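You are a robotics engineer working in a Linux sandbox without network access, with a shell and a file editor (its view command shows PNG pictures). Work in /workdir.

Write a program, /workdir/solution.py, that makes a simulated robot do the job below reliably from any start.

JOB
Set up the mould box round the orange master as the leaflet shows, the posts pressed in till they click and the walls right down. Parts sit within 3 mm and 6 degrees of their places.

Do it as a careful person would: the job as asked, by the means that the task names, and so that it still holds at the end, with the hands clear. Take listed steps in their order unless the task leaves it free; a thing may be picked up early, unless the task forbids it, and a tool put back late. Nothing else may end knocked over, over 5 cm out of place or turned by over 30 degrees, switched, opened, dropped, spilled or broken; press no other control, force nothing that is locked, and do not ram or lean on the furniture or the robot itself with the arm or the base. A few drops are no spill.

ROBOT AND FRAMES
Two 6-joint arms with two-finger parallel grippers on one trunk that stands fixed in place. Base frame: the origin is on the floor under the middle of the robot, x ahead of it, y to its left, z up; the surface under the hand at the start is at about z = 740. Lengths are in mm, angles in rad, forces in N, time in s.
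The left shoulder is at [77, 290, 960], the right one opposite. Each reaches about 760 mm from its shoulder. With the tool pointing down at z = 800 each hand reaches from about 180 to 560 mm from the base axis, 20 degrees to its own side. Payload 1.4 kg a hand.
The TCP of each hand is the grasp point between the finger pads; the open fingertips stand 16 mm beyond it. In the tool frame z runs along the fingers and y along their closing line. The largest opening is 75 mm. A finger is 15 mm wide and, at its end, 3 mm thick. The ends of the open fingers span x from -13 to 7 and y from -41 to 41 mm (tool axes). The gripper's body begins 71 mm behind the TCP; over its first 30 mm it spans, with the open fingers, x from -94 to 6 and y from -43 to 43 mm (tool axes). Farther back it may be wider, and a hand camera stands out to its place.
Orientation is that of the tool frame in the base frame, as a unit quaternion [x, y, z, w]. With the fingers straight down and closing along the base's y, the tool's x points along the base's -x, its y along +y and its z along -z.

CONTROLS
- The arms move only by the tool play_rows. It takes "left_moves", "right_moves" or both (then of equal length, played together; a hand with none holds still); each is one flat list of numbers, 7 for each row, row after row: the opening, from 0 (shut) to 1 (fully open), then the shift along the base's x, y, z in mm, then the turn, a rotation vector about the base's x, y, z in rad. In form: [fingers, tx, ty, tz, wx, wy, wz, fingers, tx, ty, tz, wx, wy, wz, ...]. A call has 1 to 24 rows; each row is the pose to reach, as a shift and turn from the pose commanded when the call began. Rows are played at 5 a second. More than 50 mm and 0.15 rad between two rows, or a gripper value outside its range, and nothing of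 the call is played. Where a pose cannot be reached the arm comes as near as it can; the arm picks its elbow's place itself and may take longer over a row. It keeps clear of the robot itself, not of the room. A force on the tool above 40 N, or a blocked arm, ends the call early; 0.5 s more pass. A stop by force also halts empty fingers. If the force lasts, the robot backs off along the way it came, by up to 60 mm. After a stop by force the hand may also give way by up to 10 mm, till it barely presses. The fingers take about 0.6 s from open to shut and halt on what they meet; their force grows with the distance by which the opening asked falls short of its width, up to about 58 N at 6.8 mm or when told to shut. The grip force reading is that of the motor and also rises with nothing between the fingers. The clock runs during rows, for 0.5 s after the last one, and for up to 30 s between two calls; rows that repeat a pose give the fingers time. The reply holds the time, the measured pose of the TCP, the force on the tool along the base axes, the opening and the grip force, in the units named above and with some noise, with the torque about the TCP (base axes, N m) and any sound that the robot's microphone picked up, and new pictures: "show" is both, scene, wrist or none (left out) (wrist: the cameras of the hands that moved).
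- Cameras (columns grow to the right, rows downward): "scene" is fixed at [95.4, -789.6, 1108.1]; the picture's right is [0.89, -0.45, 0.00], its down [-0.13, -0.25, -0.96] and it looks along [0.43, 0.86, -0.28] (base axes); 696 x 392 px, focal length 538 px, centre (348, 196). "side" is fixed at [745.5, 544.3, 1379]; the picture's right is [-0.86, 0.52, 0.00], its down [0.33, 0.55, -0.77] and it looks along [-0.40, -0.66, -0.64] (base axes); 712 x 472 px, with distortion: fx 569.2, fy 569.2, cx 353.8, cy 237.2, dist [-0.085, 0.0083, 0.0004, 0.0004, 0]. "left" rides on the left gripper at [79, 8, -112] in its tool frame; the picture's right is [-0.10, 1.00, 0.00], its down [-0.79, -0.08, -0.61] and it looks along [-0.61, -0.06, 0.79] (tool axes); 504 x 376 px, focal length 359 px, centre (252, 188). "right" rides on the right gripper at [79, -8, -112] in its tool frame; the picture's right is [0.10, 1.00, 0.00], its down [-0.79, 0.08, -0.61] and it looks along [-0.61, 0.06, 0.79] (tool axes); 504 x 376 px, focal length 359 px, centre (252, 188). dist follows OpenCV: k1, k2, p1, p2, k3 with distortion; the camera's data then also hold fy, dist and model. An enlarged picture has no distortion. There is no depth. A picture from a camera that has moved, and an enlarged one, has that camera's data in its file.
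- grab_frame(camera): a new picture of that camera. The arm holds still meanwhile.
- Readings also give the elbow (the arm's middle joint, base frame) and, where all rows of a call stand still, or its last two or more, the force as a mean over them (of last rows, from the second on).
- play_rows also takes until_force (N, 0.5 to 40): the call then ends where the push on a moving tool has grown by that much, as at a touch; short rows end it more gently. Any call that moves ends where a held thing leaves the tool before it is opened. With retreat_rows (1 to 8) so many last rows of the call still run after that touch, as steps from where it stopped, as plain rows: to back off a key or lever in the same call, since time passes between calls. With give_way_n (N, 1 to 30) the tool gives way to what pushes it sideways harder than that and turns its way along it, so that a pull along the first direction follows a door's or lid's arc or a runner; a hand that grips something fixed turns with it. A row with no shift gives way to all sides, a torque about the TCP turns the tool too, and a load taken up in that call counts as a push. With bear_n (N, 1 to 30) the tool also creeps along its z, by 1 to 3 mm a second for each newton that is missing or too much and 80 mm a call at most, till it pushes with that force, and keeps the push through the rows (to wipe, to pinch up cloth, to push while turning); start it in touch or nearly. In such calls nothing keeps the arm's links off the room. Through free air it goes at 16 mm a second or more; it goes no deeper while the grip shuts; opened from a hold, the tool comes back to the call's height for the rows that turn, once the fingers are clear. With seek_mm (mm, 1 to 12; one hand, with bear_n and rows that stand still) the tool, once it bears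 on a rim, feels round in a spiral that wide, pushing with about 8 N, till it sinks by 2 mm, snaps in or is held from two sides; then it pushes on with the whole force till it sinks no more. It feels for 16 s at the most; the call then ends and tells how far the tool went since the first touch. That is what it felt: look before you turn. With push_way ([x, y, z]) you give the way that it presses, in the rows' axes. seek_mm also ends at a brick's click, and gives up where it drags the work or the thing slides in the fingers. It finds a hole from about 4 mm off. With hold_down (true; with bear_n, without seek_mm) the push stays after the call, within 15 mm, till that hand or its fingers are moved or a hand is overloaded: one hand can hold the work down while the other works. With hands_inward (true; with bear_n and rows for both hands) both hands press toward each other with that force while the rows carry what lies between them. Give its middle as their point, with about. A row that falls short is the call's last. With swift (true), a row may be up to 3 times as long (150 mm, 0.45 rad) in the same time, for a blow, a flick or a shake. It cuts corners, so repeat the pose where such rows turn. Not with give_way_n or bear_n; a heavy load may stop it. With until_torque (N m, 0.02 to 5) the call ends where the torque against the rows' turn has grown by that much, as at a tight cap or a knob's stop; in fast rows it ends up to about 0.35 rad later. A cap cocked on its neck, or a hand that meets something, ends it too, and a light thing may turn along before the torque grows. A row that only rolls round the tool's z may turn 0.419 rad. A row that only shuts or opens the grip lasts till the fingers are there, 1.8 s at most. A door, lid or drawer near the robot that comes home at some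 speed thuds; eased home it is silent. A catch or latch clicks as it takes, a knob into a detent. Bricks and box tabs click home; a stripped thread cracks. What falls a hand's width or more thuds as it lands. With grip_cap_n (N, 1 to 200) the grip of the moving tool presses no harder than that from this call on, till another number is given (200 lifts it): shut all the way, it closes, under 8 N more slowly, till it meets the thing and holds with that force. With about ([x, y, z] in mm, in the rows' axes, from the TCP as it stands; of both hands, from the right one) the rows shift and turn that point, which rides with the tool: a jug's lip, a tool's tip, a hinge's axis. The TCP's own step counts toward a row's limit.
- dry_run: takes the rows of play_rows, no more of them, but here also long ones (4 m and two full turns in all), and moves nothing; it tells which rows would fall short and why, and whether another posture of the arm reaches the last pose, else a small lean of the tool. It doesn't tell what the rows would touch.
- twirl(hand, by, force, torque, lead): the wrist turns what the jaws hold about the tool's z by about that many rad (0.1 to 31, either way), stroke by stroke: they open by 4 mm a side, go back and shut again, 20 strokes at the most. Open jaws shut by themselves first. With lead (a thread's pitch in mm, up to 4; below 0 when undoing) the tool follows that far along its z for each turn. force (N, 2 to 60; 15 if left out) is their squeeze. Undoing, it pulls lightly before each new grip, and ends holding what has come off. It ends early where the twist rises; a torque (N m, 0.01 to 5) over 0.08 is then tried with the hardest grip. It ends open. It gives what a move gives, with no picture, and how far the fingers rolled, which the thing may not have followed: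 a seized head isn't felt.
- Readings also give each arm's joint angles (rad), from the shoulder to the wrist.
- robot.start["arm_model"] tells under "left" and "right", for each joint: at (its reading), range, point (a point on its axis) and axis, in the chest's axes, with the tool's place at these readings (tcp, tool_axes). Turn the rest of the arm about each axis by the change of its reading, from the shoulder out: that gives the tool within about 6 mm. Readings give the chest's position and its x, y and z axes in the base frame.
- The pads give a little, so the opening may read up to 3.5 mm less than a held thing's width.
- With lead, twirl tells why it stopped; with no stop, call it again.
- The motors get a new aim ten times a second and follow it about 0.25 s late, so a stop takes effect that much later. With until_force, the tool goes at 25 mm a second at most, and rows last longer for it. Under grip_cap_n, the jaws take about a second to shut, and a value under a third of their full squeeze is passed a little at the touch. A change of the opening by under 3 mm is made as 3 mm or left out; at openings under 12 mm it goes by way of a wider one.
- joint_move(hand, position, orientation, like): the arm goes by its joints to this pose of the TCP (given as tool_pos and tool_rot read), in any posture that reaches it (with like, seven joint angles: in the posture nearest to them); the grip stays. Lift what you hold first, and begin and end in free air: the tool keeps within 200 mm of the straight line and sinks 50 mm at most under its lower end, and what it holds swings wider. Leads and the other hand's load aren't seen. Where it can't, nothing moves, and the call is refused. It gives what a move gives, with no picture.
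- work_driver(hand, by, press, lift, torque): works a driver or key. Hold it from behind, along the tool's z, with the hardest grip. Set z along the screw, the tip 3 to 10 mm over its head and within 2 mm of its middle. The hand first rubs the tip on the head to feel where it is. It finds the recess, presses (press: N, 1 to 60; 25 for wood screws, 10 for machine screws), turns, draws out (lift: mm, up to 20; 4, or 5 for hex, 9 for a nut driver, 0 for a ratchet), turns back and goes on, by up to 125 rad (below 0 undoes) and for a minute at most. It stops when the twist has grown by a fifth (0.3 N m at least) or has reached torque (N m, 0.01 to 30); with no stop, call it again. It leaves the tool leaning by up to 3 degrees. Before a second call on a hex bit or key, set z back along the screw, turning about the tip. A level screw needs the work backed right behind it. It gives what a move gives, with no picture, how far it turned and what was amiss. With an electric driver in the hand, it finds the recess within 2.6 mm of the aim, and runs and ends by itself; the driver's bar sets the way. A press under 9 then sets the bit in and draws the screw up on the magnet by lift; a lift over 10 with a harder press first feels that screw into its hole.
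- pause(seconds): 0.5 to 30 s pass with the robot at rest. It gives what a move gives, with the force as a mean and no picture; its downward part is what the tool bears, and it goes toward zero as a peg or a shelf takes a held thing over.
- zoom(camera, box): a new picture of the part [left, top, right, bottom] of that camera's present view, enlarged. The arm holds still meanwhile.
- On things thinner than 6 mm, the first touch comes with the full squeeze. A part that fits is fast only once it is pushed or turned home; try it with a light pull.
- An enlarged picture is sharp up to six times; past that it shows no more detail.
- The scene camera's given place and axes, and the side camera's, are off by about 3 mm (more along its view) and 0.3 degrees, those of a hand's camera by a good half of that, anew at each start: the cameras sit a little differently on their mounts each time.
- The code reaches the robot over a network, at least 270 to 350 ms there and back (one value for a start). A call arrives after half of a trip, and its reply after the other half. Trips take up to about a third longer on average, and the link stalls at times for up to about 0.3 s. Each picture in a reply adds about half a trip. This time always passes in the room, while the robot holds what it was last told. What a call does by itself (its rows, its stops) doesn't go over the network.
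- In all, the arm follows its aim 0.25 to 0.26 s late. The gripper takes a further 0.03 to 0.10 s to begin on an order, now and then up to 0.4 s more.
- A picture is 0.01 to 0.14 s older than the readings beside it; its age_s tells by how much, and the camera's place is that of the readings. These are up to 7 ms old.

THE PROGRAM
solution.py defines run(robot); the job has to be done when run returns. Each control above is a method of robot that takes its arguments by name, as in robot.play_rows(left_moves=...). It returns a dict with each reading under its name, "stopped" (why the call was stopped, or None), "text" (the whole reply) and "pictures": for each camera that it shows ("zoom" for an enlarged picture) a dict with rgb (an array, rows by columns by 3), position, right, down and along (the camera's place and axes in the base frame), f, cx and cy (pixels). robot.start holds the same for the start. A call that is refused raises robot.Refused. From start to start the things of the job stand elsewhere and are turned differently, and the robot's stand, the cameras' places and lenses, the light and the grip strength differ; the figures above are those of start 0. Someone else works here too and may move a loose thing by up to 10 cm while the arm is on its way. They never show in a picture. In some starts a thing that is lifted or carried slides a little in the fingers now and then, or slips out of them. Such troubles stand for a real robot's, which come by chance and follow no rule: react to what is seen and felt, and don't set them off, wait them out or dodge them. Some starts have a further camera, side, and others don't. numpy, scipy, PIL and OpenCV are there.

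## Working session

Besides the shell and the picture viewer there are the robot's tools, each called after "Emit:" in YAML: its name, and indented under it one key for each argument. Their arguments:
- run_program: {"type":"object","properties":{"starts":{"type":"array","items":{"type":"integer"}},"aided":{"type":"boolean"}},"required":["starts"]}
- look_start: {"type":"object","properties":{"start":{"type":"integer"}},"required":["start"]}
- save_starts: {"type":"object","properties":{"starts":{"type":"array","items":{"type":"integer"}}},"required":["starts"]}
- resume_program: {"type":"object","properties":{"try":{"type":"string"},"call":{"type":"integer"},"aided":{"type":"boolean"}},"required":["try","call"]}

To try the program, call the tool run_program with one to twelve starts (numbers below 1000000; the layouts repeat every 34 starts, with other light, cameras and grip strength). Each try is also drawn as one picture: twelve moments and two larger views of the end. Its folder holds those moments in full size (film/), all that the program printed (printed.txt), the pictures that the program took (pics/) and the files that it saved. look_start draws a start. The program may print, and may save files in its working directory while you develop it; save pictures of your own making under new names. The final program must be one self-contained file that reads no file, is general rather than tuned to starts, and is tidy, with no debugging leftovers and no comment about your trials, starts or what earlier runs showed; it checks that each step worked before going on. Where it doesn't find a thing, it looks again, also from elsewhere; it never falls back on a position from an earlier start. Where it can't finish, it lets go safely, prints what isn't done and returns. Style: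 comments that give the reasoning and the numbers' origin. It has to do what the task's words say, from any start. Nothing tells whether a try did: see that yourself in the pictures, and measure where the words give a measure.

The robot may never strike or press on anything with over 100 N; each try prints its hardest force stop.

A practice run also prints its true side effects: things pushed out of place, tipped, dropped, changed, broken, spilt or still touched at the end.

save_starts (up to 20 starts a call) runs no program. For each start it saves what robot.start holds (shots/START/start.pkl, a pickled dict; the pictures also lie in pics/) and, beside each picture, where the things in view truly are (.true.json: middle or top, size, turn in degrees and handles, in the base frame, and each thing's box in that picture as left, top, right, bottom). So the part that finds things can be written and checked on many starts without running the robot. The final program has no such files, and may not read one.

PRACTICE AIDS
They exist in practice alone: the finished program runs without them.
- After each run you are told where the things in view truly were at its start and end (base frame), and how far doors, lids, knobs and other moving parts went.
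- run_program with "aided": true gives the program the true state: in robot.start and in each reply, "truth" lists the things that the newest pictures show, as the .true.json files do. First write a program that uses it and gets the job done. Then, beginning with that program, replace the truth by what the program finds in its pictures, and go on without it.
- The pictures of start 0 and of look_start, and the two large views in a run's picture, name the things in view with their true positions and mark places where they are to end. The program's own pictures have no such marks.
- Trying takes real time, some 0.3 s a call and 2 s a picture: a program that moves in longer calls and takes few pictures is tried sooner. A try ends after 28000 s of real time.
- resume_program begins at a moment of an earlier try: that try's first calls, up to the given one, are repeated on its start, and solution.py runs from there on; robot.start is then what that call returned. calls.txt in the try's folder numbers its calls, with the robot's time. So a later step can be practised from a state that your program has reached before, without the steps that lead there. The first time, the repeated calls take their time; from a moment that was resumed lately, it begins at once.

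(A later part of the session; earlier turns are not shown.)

```bash
cd /workdir; cat src/c_parts.py src/d_find.py
```

```text
# ---------------------------------------------------------------- the things of the job (sizes in mm)

TABLE = 740.0
PLATE_TOP, HOLDER_TOP = 16.0, 20.0
SOCKETS = [(x, y) for x in (-55, 55) for y in (-42, 42)]
HOLDER_SOCKETS = [(x, y) for x in (-26, 26) for y in (-26, 26)]


def add_sockets(shape, places, z):
    for at in places:
        shape.loop(rectangle(7.4, 7.4, z, at), 4, 1.5, 0.5)
        shape.loop(rectangle(6.2, 6.2, z - 1.25, at), 3, 1.5)


def slab(hx, hy, top):
    """A block with rounded corners and a 1 mm chamfer round its top."""
    shape = Shape().solid(np.vstack([rectangle(hx, hy, 0), rectangle(hx, hy, top - 1.5)]))
    shape.loop(rectangle(hx, hy, top - 1), 7, 7, 0.5)
    shape.loop(rectangle(hx - 1, hy - 1, top), 7, 7, 0.5)
    shape.loop(rectangle(hx, hy, 0.3), 7, 7)
    return shape


def plate_shape():
    shape = slab(85, 70, PLATE_TOP)
    add_sockets(shape, SOCKETS, PLATE_TOP)
    shape.circle(2.75, 24, 6)
    shape.flank(4, 17, 4, 21.5, 2)
    return shape


def post_holder_shape():
    shape = slab(52, 52, HOLDER_TOP)
    add_sockets(shape, HOLDER_SOCKETS, HOLDER_TOP)
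    return shape


def funnel_holder_shape():
    shape = slab(28, 28, 24)
    shape.circle(6.2, 22.7, 12)
    return shape


def post_shape():
    """Origin at the shoulder: a core with four corner bars, tapered on top, and the tenon below."""
    shape = Shape().solid(box_corners((-5, 5), (-5, 5), (0, 54)))
    shape.solid(np.vstack([rectangle(6, 6, 0), rectangle(6, 6, -8), rectangle(5, 5, -9)]))
    for k in range(4):
        R = rot_z(k * np.pi / 2)
        low, mid, top = (np.array([[s, s, z], [10, s, z], [10, 10, z], [s, 10, z]]) @ R.T
                         for s, z in ((2.85, 0), (2.85, 53), (4.45, 56)))
        shape.solid(np.vstack([low, mid, top]))
        shape.loop(top, 2, 0.7)
        shape.line(low[2], top[2], 4, 1)
        for i in (1, 3):
            shape.line(low[i], mid[i], 4, 1, 0.7)
            shape.line(low[i], low[2], 2, 0.7)
        shape.line(R @ [6, 6, 0], R @ [6, 6, -8], 2.3, 0.7)
        shape.line(R @ [5, -2.85, 54], R @ [5, 2.85, 54], 2.2, 0.7, 0.7)
    shape.loop(rectangle(5, 5, -9), 2, 0.7, 0.7)
    shape.loop(rectangle(6, 6, -8), 2.2, 0.7, 0.7)
    return shape


def wall_shape(half, notch):
    """Origin in the middle of the lower edge; x runs along the wall."""
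    rim = [(half, 0), (half, 52), *notch, *[(-x, z) for x, z in notch[::-1]], (-half, 52), (-half, 0)]
    shape = Shape().solid(box_corners((-half, half), (-2.5, 2.5), (0, min(z for _, z in rim[1:-1]))))
    for sign in (-1, 1):
        if notch:
            shape.solid([[sign * x, y, z] for x, z in rim[:4] for y in (-2.5, 2.5)])
        shape.loop(np.array([[x, sign * 2.5, z] for x, z in rim]), 3.5, 0.7)
    # Seen edge-on, as it is in the hand, only the short edges tell where a wall is along itself.
    for x, z in rim:
        shape.line([x, -2.5, z], [x, 2.5, z], 0.6, 0.7, 1.5)
    for x in (-half, half) if notch else ():
        shape.line([x, -2.5, 48], [x, 2.5, 48], 0.6, 0.7, 0.5)      # a seam
    return shape


def bridge_shape():
    """Origin on the ground between the feet; the bar spans z 9 to 18."""
    shape = Shape().solid(box_corners((-69, 69), (-13, 13), (9, 17.5)))
    shape.loop(rectangle(68.8, 12.8, 17.7), 3.5, 1)
    for sign in (-1, 1):
        foot = [(58.1, 9), (61.1, 0), (69, 0), (69, 17.5)]
        shape.solid([[sign * x, y, z] for x, z in foot for y in (-13, 13)])
        shape.line([-58, sign * 13, 9], [58, sign * 13, 9], 4, 1)
        for z in (0, 9):            # the foot's lower edge, and its seam with the bar
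            shape.line([sign * 69, -13, z], [sign * 69, 13, z], 3, 1)
        for (x0, z0), (x1, z1) in zip(foot, foot[1:]):
            for y in (-13, 13):
                shape.line([sign * x0, y, z0], [sign * x1, y, z1], 2.5, 0.7)
        shape.line([sign * 61.1, -13, 0], [sign * 61.1, 13, 0], 3, 1)
    shape.circle(7.5, 18, 12, 0.5)
    shape.circle(6.2, 16.7, 16)
    shape.circle(6.2, 9, 16)
    return shape


def funnel_shape():
    """Origin at the tip of the spout."""
    shape = Shape().solid(np.vstack([ring(24, 46, 32), ring(24, 35, 32), ring(10.4, 16.7, 32), ring(10.4, 15, 32)]))
    shape.solid(np.vstack([ring(5.75, 15), ring(5.75, 0)]))
    shape.circle(24, 46, 36)
    shape.circle(22.1, 46, 36, 0.7)
    shape.circle(24, 35, 30, 0.5)
    shape.circle(10.4, 15, 18, 0.7)
    shape.circle(5.6, 0.3, 14)
    shape.flank(24, 35, 24, 46, 3)
    shape.flank(10.4, 16.7, 24, 35, 6)
    shape.flank(5.75, 1, 5.75, 15, 4)
    return shape


def master_shape():
    shape = Shape().solid(np.vstack([ring(23.3, 1, 32), ring(23.3, 30, 32), ring(21.8, 32, 32)]))
    shape.circle(21.8, 32, 36)
    shape.circle(19.2, 32, 36)
    shape.circle(23.3, 1, 36, 0.5)
    shape.circle(4.5, 1, 12)                # the hole for the plate's pin
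    shape.flank(23.3, 2, 23.3, 29, 7)
    return shape


def hold(tip, tilt, lean=0.0, skew=0.0):
    """Tool pose in a part's axes: the fingers close along y and end at `tip`.

    A tilt (degrees) above 0 lowers the hand's camera; lean and skew set the pads askew on the part.
    """
    R = rot_z(skew * DEG) @ rot([lean * DEG, 0, 0]) @ rot([0, -tilt * DEG, 0]) @ np.diag([-1.0, 1, -1])
    return pose(R, tip - R @ [1, 0, 16])


def all_round(R, at, width, beyond, tilts=(*range(-165, -29, 15), *range(75, 181, 15))):
    """Holds for a part that has fallen: they close along R's y through the point `at`, which the fingertips pass by `beyond`."""
    return [(pose(R, at) @ hold(np.zeros(3), tilt) @ pose(None, [0, 0, beyond]), width, 3) for tilt in tilts]


class Kind:
    """A kind of thing: its looks, its like turns about z, the ways it rests and the ways to hold it.

    `entry` is the height above its place at which it meets the lead-in on its way down; below `inside` it is past it.
    """

    def __init__(self, name, shape, colour, turns, rests, grips=(), entry=0, inside=0):
        self.name, self.shape, self.colour = name, shape, colour
        self.turns = np.array([pose(rot_z(2 * np.pi * k / turns)) for k in range(turns)])
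        self.round = turns > 4
        self.corners = np.vstack(shape.corners)
        self.middle = (self.corners.min(0) + self.corners.max(0)) / 2
        self.bulk = Shape().solid(self.corners)
        points = np.random.default_rng(0).uniform(self.corners.min(0), self.corners.max(0), (600, 3))
        self.core = points[shape.distance(points) < -0.8]
        self.rests = [self.resting(R, height) for R, height in rests]
        self.holds = np.array([T for T, _, _ in grips])
        self.widths = np.array([width for _, width, _ in grips])
        self.costs = np.array([cost for _, _, cost in grips])
        # A part that is gripped askew turns till it lies flat on the pads: that hold is listed before its askew ones.
        self.square = np.array([np.abs(T[:3, 1]).max() > 0.9999 for T in self.holds], bool)
        self.settled = np.maximum.accumulate(np.arange(len(grips)) * self.square).astype(int)
        self.entry, self.inside, self.tip = entry, inside, self.corners[:, 2].min() * UP

    def resting(self, R, height):
        """The pose with this turn, the middle over the origin and the lowest corner at a height over the table."""
        return pose(R, [*-(R @ self.middle)[:2], TABLE + height - (self.corners @ R[2]).min()])

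    def falls(self):
        """Poses about 15 degrees apart for all the ways in which it may lie or lean: low down, or on top of the box."""
        ups = np.zeros((0, 3))
        for up in [*np.eye(3), *-np.eye(3), *unit(np.random.default_rng(0).normal(size=(2000, 3)))]:
            if not (ups @ (self.turns[:, :3, :3] @ up).T > np.cos(13 * DEG)).any():
                ups = np.vstack([ups, up])
        turns = [rot([0, -np.arccos(z), 0]) @ rot_z(-np.arctan2(y, x)) for x, y, z in ups]
        return [self.resting(R, height) for R in turns for height in (8, 50)]

    def skin(self, rest):
        """Points of a resting thing that show its colour from wherever above it is seen."""
        points, (low, *_, high) = apply(rest, self.core), np.sort(apply(rest, self.corners)[:, 2])
        points = points[points[:, 2] > low + 0.45 * (high - low)][:24]
        if self.colour == "metal" and np.abs(rest[2, :3]).max() > 0.999:        # its sides mirror the table
            points[:, 2] = high
        return points


LEVEL, ON_SIDE = np.eye(3), rot([0, np.pi / 2, 0])
ENDWAYS = rot([np.pi / 2, 0, 0])        # for holds that close along a part's z


def post_grips():
    grips = [(hold([0, 0, 32], tilt), 20, abs(tilt) / 40) for tilt in (0, 12, 24, 36, 48, -12, -24)]
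    # Held aslant, a post can be both taken off the table and stood up.
    grips += [(hold([-2.5 * np.sign(tilt), 0, z], tilt), 20, 1.5) for tilt in (-42, -48, -54, 54, 59, 64) for z in (36, 42)]
    # From straight above, a lying post can only be laid elsewhere: by its sides or by its ends.
    grips += [(hold([-2.5 * np.sign(tilt), 0, z], tilt), 20, abs(z - 28) / 20 + abs(abs(tilt) - 90) / 40)
              for tilt in (-70, -90, -110, 70, 90, 110) for z in (8, 18, 28, 38, 48)]
    grips += [(pose(R, [0, 0, 23.5]) @ hold([0, 0, -3], 0), 65, 2.5) for R in (ENDWAYS, ENDWAYS.T)]
    return grips + all_round(LEVEL, [0, 0, 12], 20, 6, (130, 150, 165, 180, -165, -150, -130))


def wall_grips():
    grips = [(hold([x, 0, 33], tilt, lean), round(5 + 38 * np.sin(abs(lean) * DEG)), abs(tilt) / 40 + abs(x) / 30 + abs(lean))
             for tilt in (0, 12, 24, 36, 48, 58, -12, -24) for x in (-20, -10, 0, 10, 20)
             for lean in (0, -3, 3, -6, 6, -9, 9, -12, 12, -16, 16)]
    # A wall that lies flat can only be taken by its upper and lower edges, beside the notch.
    grips += [grip for R in (ENDWAYS, ENDWAYS.T) for x in (-25, 25) for grip in all_round(R, [x, 0, 26], 52, 0.5, range(-45, 46, 15))]
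    return grips + [grip for x in (-15, 15) for grip in all_round(LEVEL, [x, 0, 26], 5, -8)]


def bridge_grips():
    grips = [(hold([x, 0, 7], tilt, 0, skew), round(26 / np.cos(skew * DEG) + 24 * abs(np.tan(skew * DEG))),
              abs(tilt) / 40 + abs(x) / 30 + abs(skew) / 5)
             for tilt in (0, 15, 30, 42, 50, 57, -15) for x in (0, -22, 22, -50, 50) for skew in (0, -15, 15, -30, 30, -42, 42)]
    grips += [grip for x in (-45, -22, 22, 45) for grip in all_round(LEVEL, [x, 0, 13.5], 26, 2.5, (-60, -30, 120, 150, 165, 180, -165, -150, -120))]
    return grips + [grip for R in (ENDWAYS, ENDWAYS.T) for x in (-30, 30) for grip in all_round(R, [x, 0, 13.5], 9, 3, range(-45, 46, 15))]


def cup_grips(width, heights):
    """The fingertips pass the axis by 6 mm, so that the pads' faces hold the widest part."""
    return [(hold([1 + 6 * np.sin(tilt * DEG), 0, z], tilt), width, abs(tilt - 10) / 40 + (z - heights[0]) / 8)
            for tilt in (0, 10, 20, 28, 36, 43, 50, 57, -12) for z in heights]


def master_grips():
    ends = [grip for R in (ENDWAYS, ENDWAYS.T) for grip in all_round(R, [0, 0, 16], 32, -4, [0])]
    return cup_grips(46.6, (14, 21)) + all_round(LEVEL, [0, 0, 16], 46.6, 5) + ends


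def funnel_grips():
    return cup_grips(48, (29, 34)) + all_round(LEVEL, [0, 0, 39], 48, 4) + all_round(LEVEL, [0, 0, 6], 11.5, 5, (90, 120, 150, 180, -150, -120, -90))


PLATE = Kind("base plate", plate_shape(), "dark", 2, [(LEVEL, 0)])
POST = Kind("post", post_shape(), "metal", 4, [(LEVEL, HOLDER_TOP - 9), (ON_SIDE, 0)], post_grips(), 9, 4.5)
MASTER = Kind("master", master_shape(), "orange", 24, [(LEVEL, 1)], master_grips(), 8, 3.5)
WHITE = Kind("white wall", wall_shape(49.5, []), "white", 2, [(LEVEL, 8), (LEVEL, 0)], wall_grips(), 56, 45)
BLUE = Kind("blue wall", wall_shape(36.5, [(15.1, 52), (13.7, 48)]), "blue", 2, [(LEVEL, 8), (LEVEL, 0)], wall_grips(), 56, 45)
BRIDGE = Kind("bridge", bridge_shape(), "yellow", 2, [(LEVEL, 0)], bridge_grips(), 4, 2)
FUNNEL = Kind("funnel", funnel_shape(), "red", 24, [(LEVEL, 0), (LEVEL, 9)], funnel_grips(), 15, 10.5)
POST_HOLDER = Kind("post holder", post_holder_shape(), "brown", 4, [(LEVEL, 0)])
WALL_HOLDER = Kind("wall holder", slab(58, 96, HOLDER_TOP), "brown", 2, [(LEVEL, 0)])
FUNNEL_HOLDER = Kind("funnel holder", funnel_holder_shape(), "brown", 4, [(LEVEL, 0)])

# The leaflet's steps in their order, with the parts' places in the plate's axes.
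STEPS = [(POST, [pose(None, [x, y, PLATE_TOP]) for x, y in SOCKETS]),
         (MASTER, [pose(None, [0, 0, PLATE_TOP])]),
         (WHITE, [pose(None, [0, y, PLATE_TOP]) for y in (-42, 42)]),
         (BLUE, [pose(rot_z(np.pi / 2), [x, 0, PLATE_TOP]) for x in (-55, 55)]),
         (BRIDGE, [pose(None, [0, 0, PLATE_TOP + 39])]),
         (FUNNEL, [pose(None, [0, 0, PLATE_TOP + 42])])]


class Thing:
    def __init__(self, kind, T, merit=1.0):
        self.kind, self.T, self.merit = kind, T, merit
        self.place = None               # its place in the plate's axes, once it is built in
        self.home = False               # whether it is right down there, and a post has clicked
        self.astray = False             # whether it may have fallen, and so may lie anyhow
        self.failures = 0               # how often in a row it couldn't be taken, or didn't go in

    @property
    def middle(self):
        return apply(self.T, self.kind.middle)

    @property
    def lying(self):
        return self.T[2, 2] < 0.5


# ---------------------------------------------------------------- the hand (tool axes)

def hand_solids(width):
    """Corners of the convex pieces of the hand at this opening."""
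    sections = [[(6.5, 2.5, 16), (-4.5, 2.5, 16)], [(6.5, 6, 0), (-20, 4, 0)], [(6.5, 13, -22), (-42, 7, -22)],
                [(6.5, 18, -35), (-60, 10, -35)], [(6.5, 22, -48), (-93, 12, -48)], [(6.5, 23, -72), (-93, 23, -72)]]
    solids = [np.array([[x, sign * (width / 2 + y * outer), z] for x, y, z in a + b for outer in (0, 1)])
              for a, b in zip(sections, sections[1:]) for sign in (-1, 1)]
    solids.append(box_corners((-94, 7), (-43, 43), (-100, -62)))
    solids.append(np.vstack([ring(31, z, 8) for z in (-100, -200)]) + [-44, 0, 0])
    solids.append(box_corners((72, 102), (-22, 22), (-137, -107)))      # the camera, on either hand
    solids.append(box_corners((-15, 72), (-13, 13), (-132, -120)))      # its stalk
    return solids


@lru_cache(None)
def hand_shape(width, whole=False):
    """The part of a hand that lies before its own camera, or the whole."""
    shape = Shape()
    for corners in hand_solids(width)[:None if whole else 11]:
        shape.solid(corners)
    return shape


@lru_cache(None)
def hand_points(width):
    """Points on the hand's edges and across its faces, and the room that each should keep."""
    points = []
    for corners in hand_solids(width):
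        step = 4 if corners[:, 2].max() > -30 else 9
        for face in ConvexHull(corners).simplices:
            for a, b in zip(corners[face], corners[np.roll(face, 1)]):
                points.append(np.linspace(a, b, 2 + int(np.linalg.norm(b - a) / step)))
    points = np.unique(np.vstack(points).round(1), axis=0)
    # Errors of the tool's angle count the more the farther a point is from the fingertips.
    return points, np.minimum(np.linalg.norm(points - [0, 0, 16], axis=1) / 30, 4)


def finger_edges():
    """The edges that a hand's camera sees of its fully open fingers."""
    shape = Shape()
    for sign in (-1, 1):
        side = np.array([1, sign, 1])
        shape.line(side * [5.3, 41.7, 8.4], side * [5.3, 45.0, -10.6], 1.5, 1)
        shape.line(side * [5.3, 45.0, -10.6], side * [5.3, 63.8, -55.6], 2.3, 2)
        shape.line(side * [-12.6, 37.5, 8.4], side * [-41.8, 38.8, -27.6], 2.4, 2)
        shape.line(side * [3.8, 37.5, 15], side * [-4.2, 37.5, 15], 1.1, 0.5)
    return shape


# ---------------------------------------------------------------- finding things

# Least and greatest tints (see View.tints) of each colour, as measured under varied light.
COLOURS = {"metal": ((-0.25, 0.07, -0.35), (0.02, 0.40, 0.7)),
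           "white": ((-0.20, 0.09, -0.45), (-0.02, 0.35, 0.6)),
           "dark": ((-0.25, 0.15, -1.1), (-0.05, 0.42, -0.25)),
           "blue": ((-1.0, 0.42, -1.5), (-0.24, 1.2, 0.2)),
           "yellow": ((-0.1, -2.0, -1.0), (0.2, -0.42, 0.3)),
           "orange": ((0.33, -0.8, -1.4), (0.85, -0.06, -0.15)),
           "red": ((0.50, 0.0, -2.0), (2.0, 0.5, -0.4)),
           "brown": ((0.03, -0.25, -0.8), (0.2, -0.02, -0.08))}


def colour_map(view, colour):
    """How well (0 to 1) each pixel has the colour."""
    if colour not in view.maps:
        low, high = np.array(COLOURS[colour], np.float32)
        off = np.maximum(np.maximum(low - view.tints(), view.tints() - high), 0) / np.float32([0.05, 0.05, 0.15])
        view.maps[colour] = np.exp(-0.5 * (off ** 2).sum(2)) * view.clear()
    return view.maps[colour]


def pixels_at(view, points, spots):
    """Columns and rows of points (n, 3) or (m, n, 3), turned about z and shifted by each of the spots (m, 3: x, y, yaw)."""
    c, s = np.cos(spots[:, 2:]), np.sin(spots[:, 2:])
    x, y, z = np.moveaxis(points, -1, 0)
    x, y = c * x - s * y + spots[:, :1], s * x + c * y + spots[:, 1:2]
    u, v, w = (a * x + b * y + (c * z + d) for a, b, c, d in inv(view.pose)[:3].tolist())
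    w = float(view.f) / np.maximum(w, 1)
    return u * w + float(view.centre[0]), v * w + float(view.centre[1])


def lookup(image, u, v):
    return cv2.remap(image, u.astype(np.float32), v.astype(np.float32), cv2.INTER_NEAREST)


def coloured(view, kind, points, spots):
    """At each spot the share of the points in sight that have the kind's colour; less if many are out of sight."""
    u, v = pixels_at(view, points.astype(np.float32), spots)
    return lookup(colour_map(view, kind.colour), u, v).sum(1) / np.maximum(lookup(view.clear(), u, v).sum(1), 0.6 * len(points))


def colour_share(view, colour, size):
    """The share of the pixels round each, in a square of this size, that have the colour."""
    if (colour, size) not in view.maps:
        view.maps[colour, size] = cv2.blur(colour_map(view, colour), (size, size)) / (cv2.blur(view.clear(), (size, size)) + 0.01)
    return view.maps[colour, size]


@lru_cache(None)
def templates(kind, sunk):
    """A thing's edge points above `sunk` and their directions, as seen from every 15 degrees round its z and every 12 off it."""
    found = np.zeros((24, 15, 2, 72, 3), np.float32)
    for i, j in np.ndindex(*found.shape[:2]):
        eye = kind.middle + rot_z(i * 15 * DEG) @ rot([0, (j + 0.3) * 12 * DEG, 0]) @ (280 * UP)
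        points, tangents, weights = kind.shape.edges(eye)
        keep = ~kind.shape.hides(eye, points, -0.12) & (np.abs((unit(points - eye) * tangents).sum(1)) < 0.95)
        share = np.cumsum(weights * keep * (points[:, 2] > sunk))
        some = np.searchsorted(share, (np.arange(72) + 0.5) / 72 * share[-1])
        found[i, j] = points[some], tangents[some]
    return found


def edge_scores(view, kind, rest, spots, blur):
    """For each spot how well the picture has edges where, and as, the thing would show them."""
    # What stands in a holder shows only above it.
    in_holder = any(rest is T for T in kind.rests) and rest[2, 3] > TABLE + 1.5 and rest[2, 2] > 0.9
    table = templates(kind, TABLE + HOLDER_TOP - rest[2, 3] if in_holder else -np.inf) @ rest[:3, :3].T.astype(np.float32)
    table[:, :, 0] += rest[:3, 3]
    level = (view.pose[0, 3] - spots[:, 0] + 1j * (view.pose[1, 3] - spots[:, 1])) * np.exp(-1j * spots[:, 2])
    x, y, z = (np.c_[level.real, level.imag, np.full(len(spots), view.pose[2, 3] - apply(rest, kind.middle)[2])] @ rest[:3, :3]).T
    round_about, slant = np.round(np.arctan2(y, x) / (15 * DEG)) % 24, np.minimum(np.arctan2(np.hypot(x, y), z) // (12 * DEG), 14)
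    points, tangents = np.moveaxis(table[round_about.astype(int), slant.astype(int)], 1, 0)
    (u, v), (u1, v1) = pixels_at(view, points, spots), pixels_at(view, points + tangents, spots)
    layer = np.round(np.arctan2(u - u1, v1 - v) / (np.pi / 8)) % 8
    seen = lookup(view.clear(), u, v)
    found = lookup(view.edge_map(blur).reshape(-1, view.size[0]), u, v + layer * int(view.size[1]))
    return (found * seen).sum(1) / np.maximum(seen.sum(1), 0.8 * seen.shape[1])


def matches(view, kind, rests, centre, radius, slack, most):
    """For each way to rest, the likeliest poses of things of a kind within `radius` of `centre`: (score, pose), best first.

    Spots are tried every `slack` mm, which is also how far an edge may lie from where it is expected.
    """
    steps = np.arange(-radius, radius + 1, slack)
    grid = np.stack(np.meshgrid(steps, steps), -1).reshape(-1, 2)
    grid = grid[np.hypot(*grid.T) <= radius] + centre[:2]
    scale, found = view.f / (view.pose[2, 3] - TABLE), []
    for T in rests:
        skin, upright = kind.skin(T), abs(T[2, 2]) > 0.999
        size = np.hypot(*apply(T, kind.corners)[:, :2].T).max()
        period = 2 * np.pi / (len(kind.turns) if upright else 1)
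        yaws = [0.0] if kind.round and upright else np.linspace(0, period, int(period * size / (1.3 * slack)) + 1, endpoint=False)
        # Colour sifts the spots cheaply: first at the thing's middle, then all over it.
        # A patch of the colour that is far larger than the thing, such as a leaflet, is left out.
        pixels = view.project(np.c_[grid, np.full(len(grid), skin[:, 2].mean())])
        near, far = (sample(colour_share(view, kind.colour, 1 + int(mm * scale)), pixels) for mm in (14, 3.5 * size))
        spots = grid[view.inside(pixels) & (near > 0.25) & (far < 0.7)]
        spots = np.c_[np.repeat(spots, len(yaws), 0), np.tile(yaws, len(spots))].astype(np.float32)
        for first in range(0, len(spots), 10000):
            some = spots[first:first + 10000]
            colour = coloured(view, kind, skin, some)
            some, colour = some[colour > 0.5], colour[colour > 0.5]
            if len(some):
                scores = edge_scores(view, kind, T, some, int(np.clip(round(0.7 * slack * scale), 1, 8))) * np.sqrt(colour)
                found += [(scores[i], pose(rot_z(some[i, 2]), [*some[i, :2], 0]) @ T) for i in apart(some[:, :2], scores, most)]
    return sorted(found, key=lambda entry: -entry[0])


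def search(view, kind, centre, radius, slack, most=6, rests=None):
    """The best match at each of the likeliest places."""
    found = matches(view, kind, rests or kind.rests, centre, radius, slack, most)
    middles = np.array([apply(T, kind.middle)[:2] for _, T in found]).reshape(-1, 2)
    return [found[i] for i in apart(middles, np.array([score for score, _ in found]), most)]


def apart(places, scores, most):
    """Indices of the best scores, each at least 16 mm from a better one; no two parts' middles can be nearer."""
    chosen, scores = [], scores.copy()
    while len(chosen) < most and len(scores) and scores.max() > 0:
        chosen.append(scores.argmax())
        scores[np.hypot(*(places - places[chosen[-1]]).T) < 16] = 0
    return chosen


def end_for_end(kind, T):
    """Half turns about the middle, after which a part may still look much the same."""
    middles = [kind.middle, 28 * UP] if kind is POST else [kind.middle]       # a post's slotted part has its own
    return [T @ pose(None, middle) @ pose(rot(np.pi * axis)) @ pose(None, -middle) for middle in middles for axis in np.eye(3)[:2]]


def locate(seen, kind, centre):
    """The pose of a part that lies anyhow near a point, from pictures of several sides, and how well they bear it out.

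    Each picture's best matches are slid along their line of sight till they suit another picture.
    """
    def refined(T, reach):
        middle = apply(T, kind.middle)
        sights = [(view, kind.shape, T, covers, [0, i + 1]) for i, (view, covers) in enumerate(seen)]
        (change, *cameras), supports = fit_together(sights, [doubt(middle, (6, 6, 6, 7, 7, 7))] + [doubt(middle, (1, 1, 1, 0.2, 0.2, 0.2))] * len(seen), reach)
        T = change @ T
        spot = np.zeros((1, 3), np.float32)
        shares = [coloured(view, kind, kind.skin(T), spot)[0] for view, _ in seen]
        # The cameras agree to about 2 mm.
        astray = max(np.linalg.norm(apply(camera, middle) - middle) for camera in cameras)
        return T, supports.mean() * np.sqrt(np.mean(shares)) - 0.03 * max(astray - 2, 0)

    found = []
    for i, (view, _) in enumerate(seen):
        other, covers = max(seen, key=lambda entry: np.linalg.norm(entry[0].pose[:3, 3] - view.pose[:3, 3]))
        for _, T in matches(view, kind, kind.falls(), centre, 45, 4.0, 1)[:12]:
            ray = unit(apply(T, kind.middle) - view.pose[:3, 3])
            found += [refined(U, 6) for U in sweep(other, kind.shape, [T], np.arange(-40, 41, 2.0)[:, None] * ray, covers, 1)]
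    best = [T for T, _ in sorted(found, key=lambda entry: -entry[1])[:3]]
    found += [refined(U, 3) for T in best for U in [T, *end_for_end(kind, T)]]
    return max(found, key=lambda entry: entry[1], default=(None, 0))
```

```bash
cd /workdir; cat src/e_plan.py
```

```text
# ---------------------------------------------------------------- where the hand fits

ROOM = 10.0         # more room than this makes no difference
PLAYS = (9, 4)      # gap between each open finger and the part: as wanted, and in a tight spot


def clearance(tools, width, things, extra=None):
    """For each tool pose the least room (mm) between the hand, with `extra` points, and things or furniture."""
    points, keep_off = hand_points(int(width))
    if extra is not None:
        points, keep_off = np.vstack([points, extra]), np.r_[keep_off, np.full(len(extra), 4.0)]
    top = max([TABLE] + [apply(thing.T, thing.kind.corners)[:, 2].max() for thing in things]) + ROOM
    room = np.full(len(tools), ROOM)
    for first in range(0, len(tools), 200):
        some = tools[first:first + 200]
        world = (points @ some[:, :3, :3].transpose(0, 2, 1) + some[:, None, :3, 3]).astype(np.float32)
        x, z = world[:, :, 0], world[:, :, 2]
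        platform = np.maximum(x - 175, z - 905)       # the robot's own, which ends at x 160, z 890
        least = (np.minimum(z - TABLE, platform) - keep_off).min(1)
        which, point = np.nonzero((z < top) & (least > -ROOM)[:, None])
        low = world[which, point]
        for thing in things:
            reach = np.linalg.norm(thing.kind.corners - thing.kind.middle, axis=1).max() + ROOM
            near = ((low - thing.middle.astype(np.float32)) ** 2).sum(1) < reach ** 2
            if near.any():
                distance = thing.kind.bulk.distance(apply(inv(thing.T), low[near]))
                np.minimum.at(least, which[near], distance - keep_off[point[near]])
        room[first:first + 200] = np.minimum(least, ROOM)
    return room


def tool_costs(arm, tools, width, things, rise, sight=None):
    """How awkward each tool pose is (inf: impossible), and the opening to use.

    The tool must be able to rise straight by `rise`, and from up there its camera should show the points in `sight`.
    """
    raised = tools.copy()
    raised[:, 2, 3] += rise
    q, margin = arm.solve(tools)
    margin = np.minimum(margin, arm.solve(raised)[1])
    # Past 60 degrees the wrist's yaw nears the posture where pitch and roll are one axis.
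    able = np.flatnonzero((margin > 0.03) & (tools[:, 2, 2] < -0.4) & (np.abs(q[:, 4] - np.pi / 2) < 1.1))
    costs, openings = np.full(len(tools), np.inf), np.zeros(len(tools))
    for play, extra in zip(PLAYS, (0, 1)):
        opening = min(width + 2 * play, 75)
        room = clearance(tools[able], opening, things)
        cost = np.where(room > -1, extra + 4 / np.maximum(room, 1) + 8 * np.maximum(1 - room, 0) + 0.12 / np.minimum(margin[able], 0.5), np.inf)
        better = cost < costs[able]
        costs[able[better]], openings[able[better]] = cost[better], opening
        able = able[room < ROOM / 2]
    for T in arm.shunned:
        costs += 2.5 * ((np.linalg.norm(tools[:, :3, 3] - T[:3, 3], axis=1) < 30) & ((tools[:, :3, :3] * T[:3, :3]).sum((1, 2)) > 2.95))
    if sight is not None:
        costs += 0.15 / (arm.sees(raised, sight) + 0.01)
    return costs, openings


def grip_costs(arm, kind, poses, things, rise, wanted=None, sight=None):
    """For each of the part's poses and each way to hold it: the cost, tool pose and opening of its best like turn."""
    tools = np.asarray(poses)[:, None, None] @ kind.turns[None, None] @ kind.holds[None, :, None]
    costs, openings = np.full(tools.shape[:3], np.inf), np.zeros(tools.shape[:3])
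    for width in np.unique(kind.widths):
        some = (kind.widths == width) & (True if wanted is None else wanted)
        if some.any():
            found = tool_costs(arm, tools[:, some].reshape(-1, 4, 4), width, things, rise, sight)
            costs[:, some], openings[:, some] = (a.reshape(len(tools), -1, len(kind.turns)) for a in found)
    i, j = np.indices(costs.shape[:2])
    best = costs.argmin(2)
    return costs[i, j, best], tools[i, j, best], openings[i, j, best]


# ---------------------------------------------------------------- what to move next

LIFT = 16.0         # straight up by this much, a part is free of its holder
HOVER = 7.0         # the gap at which a part is lined up over its lead-in: two of the joints' jerks
AWKWARD = 8.0       # from this cost on, a move is weighed against laying the part down and taking it anew


class Move:
    """One arm takes a thing by one of its holds and sets it down at a goal: a place on the plate, or on the table.

    With no goal it only takes it.
    """

    def __init__(self, cost, arm, thing, hold_index, tool, opening, goal=None, place=None):
        self.cost, self.arm, self.thing, self.tool, self.opening, self.goal, self.place = cost, arm, thing, tool, opening, goal, place
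        kind, self.grip = thing.kind, inv(thing.T) @ tool
        self.settled, self.width = kind.holds[kind.settled[hold_index]], kind.widths[kind.settled[hold_index]]
        # The normal of the faces that are gripped, in the thing's axes.
        self.across = (self.grip @ inv(kind.holds[hold_index]) @ self.settled)[:3, 1]


def pick_costs(arm, kind, poses, things, wanted=None):
    costs, tools, openings = grip_costs(arm, kind, poses, things, LIFT, wanted)
    return costs + kind.costs, tools, openings


def landmarks(plate):
    """Points all over the plate's top: the more of them a picture holds, the better it tells the plate's place."""
    return apply(plate.T, [(x, y, PLATE_TOP) for x in range(-80, 81, 20) for y in range(-66, 67, 22)])


def put_costs(arm, kind, poses, things, wanted, plate=None):
    """For each pose, on the plate if that is given, and each hold by which the thing was taken: the cost of setting it there."""
    rise, sight = (kind.entry + HOVER, landmarks(plate)) if plate else (LIFT, None)
    return grip_costs(arm, kind, poses, things, rise, np.isin(np.arange(len(wanted)), kind.settled[wanted]), sight)[0][:, kind.settled]


def free_spots(things, size, bare):
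    """Points of the table that were seen to be bare and where a thing of this radius has room, roomiest first."""
    spots = np.array([(x, y, TABLE + 8) for x in range(250, 600, 35) for y in range(-260, 430, 35)])
    room = np.min([thing.kind.bulk.distance(apply(inv(thing.T), spots)) for thing in things], 0) - size
    order = np.argsort(-np.minimum(room, 45) + 0.02 * np.hypot(spots[:, 0] - 420, spots[:, 1]))
    return (spot * [1, 1, 0] for spot in spots[order[room[order] > 14]] if bare(spot, size + 8))


def direct_moves(arms, things, part, plate, places):
    """The cheapest move of a part to each of the places that it can be brought to."""
    kind, others, moves = part.kind, [thing for thing in things if thing is not part], []
    for arm in arms:
        (picks,), (tools,), (openings,) = pick_costs(arm, kind, [part.T], others)
        for costs, place in zip(picks + put_costs(arm, kind, plate.T @ places, others, np.isfinite(picks), plate), places):
            best = costs.argmin()
            if np.isfinite(costs[best]):
                moves.append(Move(costs[best], arm, part, best, tools[best], openings[best], plate.T @ place, place))
    return moves


def stopovers(arms, things, kind, plate, places, bare):
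    """For one free spot after another: the ways to rest a part there, and what it costs to bring it on to one of the places."""
    ends = [np.where(kind.square, put_costs(arm, kind, plate.T @ places, things, kind.square, plate).min(0), np.inf) for arm in arms]
    rest = next(T for T in kind.rests if apply(T, kind.corners)[:, 2].min() < TABLE + 1.5)
    yaws = [0] if kind.round else np.arange(0, 360 if rest[2, 2] < 0.5 else 180, 20)
    for spot in islice(free_spots(things, np.hypot(*apply(rest, kind.corners)[:, :2].T).max(), bare), 80):
        poses = np.array([pose(rot_z(yaw * DEG), spot) @ rest for yaw in yaws])
        onward = np.min([(pick_costs(arm, kind, poses, things, np.isfinite(end))[0] + end).min(1) for arm, end in zip(arms, ends)], 0)
        if np.isfinite(onward).any():
            yield poses[np.isfinite(onward)], onward[np.isfinite(onward)]


def detour(arms, things, part, plate, places, bare):
    """The cheapest move that lays a part down where it can be taken anew and brought to one of the places, or None."""
    kind, others, best = part.kind, [thing for thing in things if thing is not part], None
    picks = [(arm, *(a[0] for a in pick_costs(arm, kind, [part.T], others))) for arm in arms]
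    picks = [pick for pick in picks if np.isfinite(pick[1]).any()]
    for tried, (poses, onward) in enumerate(stopovers(arms, others, kind, plate, places, bare) if picks else []):
        if best is not None and tried > 24:
            break
        for arm, costs, tools, openings in picks:
            costs = costs + put_costs(arm, kind, poses, others, np.isfinite(costs)) + onward[:, None]
            i, j = np.unravel_index(costs.argmin(), costs.shape)
            if costs[i, j] < (best.cost if best else np.inf):
                best = Move(costs[i, j], arm, part, j, tools[j], openings[j], poses[i])
    return best


def cheapest_move(arms, things, parts, plate, places, bare):
    """The cheapest move of one of these like parts to, or toward, one of the places; or None."""
    best = min((move for part in parts for move in direct_moves(arms, things, part, plate, places)),
               key=lambda move: move.cost, default=None)
    # A wall stood on the table is easily knocked over, so it makes no stopover.
    if (best is None or best.cost > AWKWARD) and parts[0].kind not in (WHITE, BLUE):
        for part in parts:
            move = detour(arms, things, part, plate, places, bare)
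            if move and move.cost + 2 < (best.cost if best else np.inf):
                return move
    return best


def pick_up(arms, things, parts, plate, places):
    """The cheapest way to take one of the parts at all, best with the hand whose partner can build it in; or None."""
    moves = []
    for part, (arm, other) in product(parts, (arms, arms[::-1])):
        kind, others = part.kind, [thing for thing in things if thing is not part]
        (costs,), (tools,), (openings,) = pick_costs(arm, kind, [part.T], others)
        best = costs.argmin()
        if np.isfinite(costs[best]):
            onward = min(put_costs(other, kind, plate.T @ places, others, kind.square, plate).min(), 10)
            moves.append(Move(costs[best] + onward, arm, part, best, tools[best], openings[best]))
    return min(moves, key=lambda move: move.cost, default=None)


def next_move(arms, things, parts, plate, places, bare):
    """The move to make next for one of these like parts, or None."""
    kind, hardness = parts[0].kind, []
    standing = [part for part in parts if not part.lying]
    for i, place in enumerate(places):
        filled = [thing for thing in things if thing not in parts] + [Thing(kind, plate.T @ T) for T in np.delete(places, i, 0)]
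        hardness.append(min((put_costs(arm, kind, [plate.T @ place], filled, kind.square, plate) + kind.costs).min() for arm in arms))
    # The place that would be hardest to get at once the others are filled goes first.
    for i in np.argsort(hardness)[::-1] if standing else []:
        move = cheapest_move(arms, things, standing, plate, places[i:i + 1], bare)
        if move:
            return move
    # A lying post is first stood loosely in whichever socket suits a slanting hand, and taken on from there.
    return cheapest_move(arms, things, parts, plate, places, bare) or pick_up(arms, things, parts, plate, places)


# ---------------------------------------------------------------- from hand to hand

def backed(tools, by=70.0):
    """Tool poses drawn back along the fingers, far enough to be clear of a part that they held."""
    return tools @ pose(None, [0, 0, -by])


def spacing(arm, q, other, other_q):
    """The least gap between the two arms, over these postures of each."""
    (points, sizes), (balls, radii) = arm.body(q), other.body(other_q)
    return (np.linalg.norm(points[:, None] - balls, axis=2) - sizes[:, None] - radii).min()


def takeovers(giver, order):
    """The holds in this order by which a second hand keeps clear of the giver's, as the one comes and the other goes.

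    Gives each hold's index, its tool pose in the giver's tool axes, and the opening to come with.
    """
    kind, hand = giver.held.kind, hand_shape(min(round(giver.width) + 12, 75), True)
    for i, turn in product(order, kind.turns[::1 + kind.round]):
        T, opening = giver.in_hand @ turn @ kind.holds[i], min(int(kind.widths[i]) + 2 * PLAYS[0], 75)
        points, keep_off = hand_points(opening)
        if all((hand.distance(apply(U, points)) - keep_off).min() > 3 for U in (T, backed(T, 25), backed(T, 50), shifted(T, 25 * UP), shifted(T, 50 * UP))):
            yield i, T, opening


def mid_air_costs(arm, tools):
    """How awkward it is to come to each tool pose along the fingers, which shouldn't point upward."""
    q, margin = arm.solve(tools)
    margin = np.minimum(margin, arm.solve(backed(tools))[1])
    able = (margin > 0.08) & (np.abs(q[:, 4] - np.pi / 2) < 1.0) & (tools[:, 2, 2] < 0.1)
    return np.where(able, 0.3 / np.clip(margin, 0.08, 0.6) + tools[:, 2, 2], np.inf)


def meeting(giver, taker, things, plate, places, height):
    """Where the giver should hold its part out, and the taker's move; or None."""
    thing, kind = giver.held, giver.held.kind
    ends = put_costs(taker, kind, plate.T @ places, [other for other in things if other is not thing], kind.square, plate).min(0)
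    # A hand that can't build the part in takes it from below, so that the other can take it back from above.
    worth = np.where(np.isfinite(ends), ends + kind.costs, 40 + 10 * np.abs(kind.holds[:, 2, 2] - 0.5))
    middles = np.random.default_rng(0).uniform([340, -120, height + 90], [520, 120, height + 170], (12000, 3))
    tools = np.array([pose(R, middle - R @ apply(giver.in_hand, kind.middle))
                      for R, middle in zip(Rotation.random(len(middles), 0).as_matrix(), middles)])
    own = mid_air_costs(giver, tools)
    tools, own = tools[np.isfinite(own)], own[np.isfinite(own)]
    offers = []
    for i, T, opening in islice(takeovers(giver, [i for i in np.argsort(worth) if kind.square[i]]), 200):
        costs = own + mid_air_costs(taker, tools @ T) + worth[i]
        offers += [(costs[k], tools[k], i, T, opening) for k in np.argsort(costs)[:4] if np.isfinite(costs[k])]
    for cost, tool, i, T, opening in sorted(offers, key=lambda offer: offer[0]):
        (given, gone), (taken, coming) = giver.solve([tool, backed(tool)])[0], taker.solve([tool @ T, backed(tool @ T)])[0]
        # At the meeting itself the balls that stand for the hands may overlap.
        if (spacing(giver, given, taker, taken) > -25 and spacing(giver, given, taker, np.linspace(coming, taker.berth, 8)) > 0
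                and spacing(taker, taken, giver, np.linspace(gone, giver.berth, 8)) > 0):
            thing.T = tool @ giver.in_hand
            return tool, Move(cost, taker, thing, i, tool @ T, opening)
    return None
```

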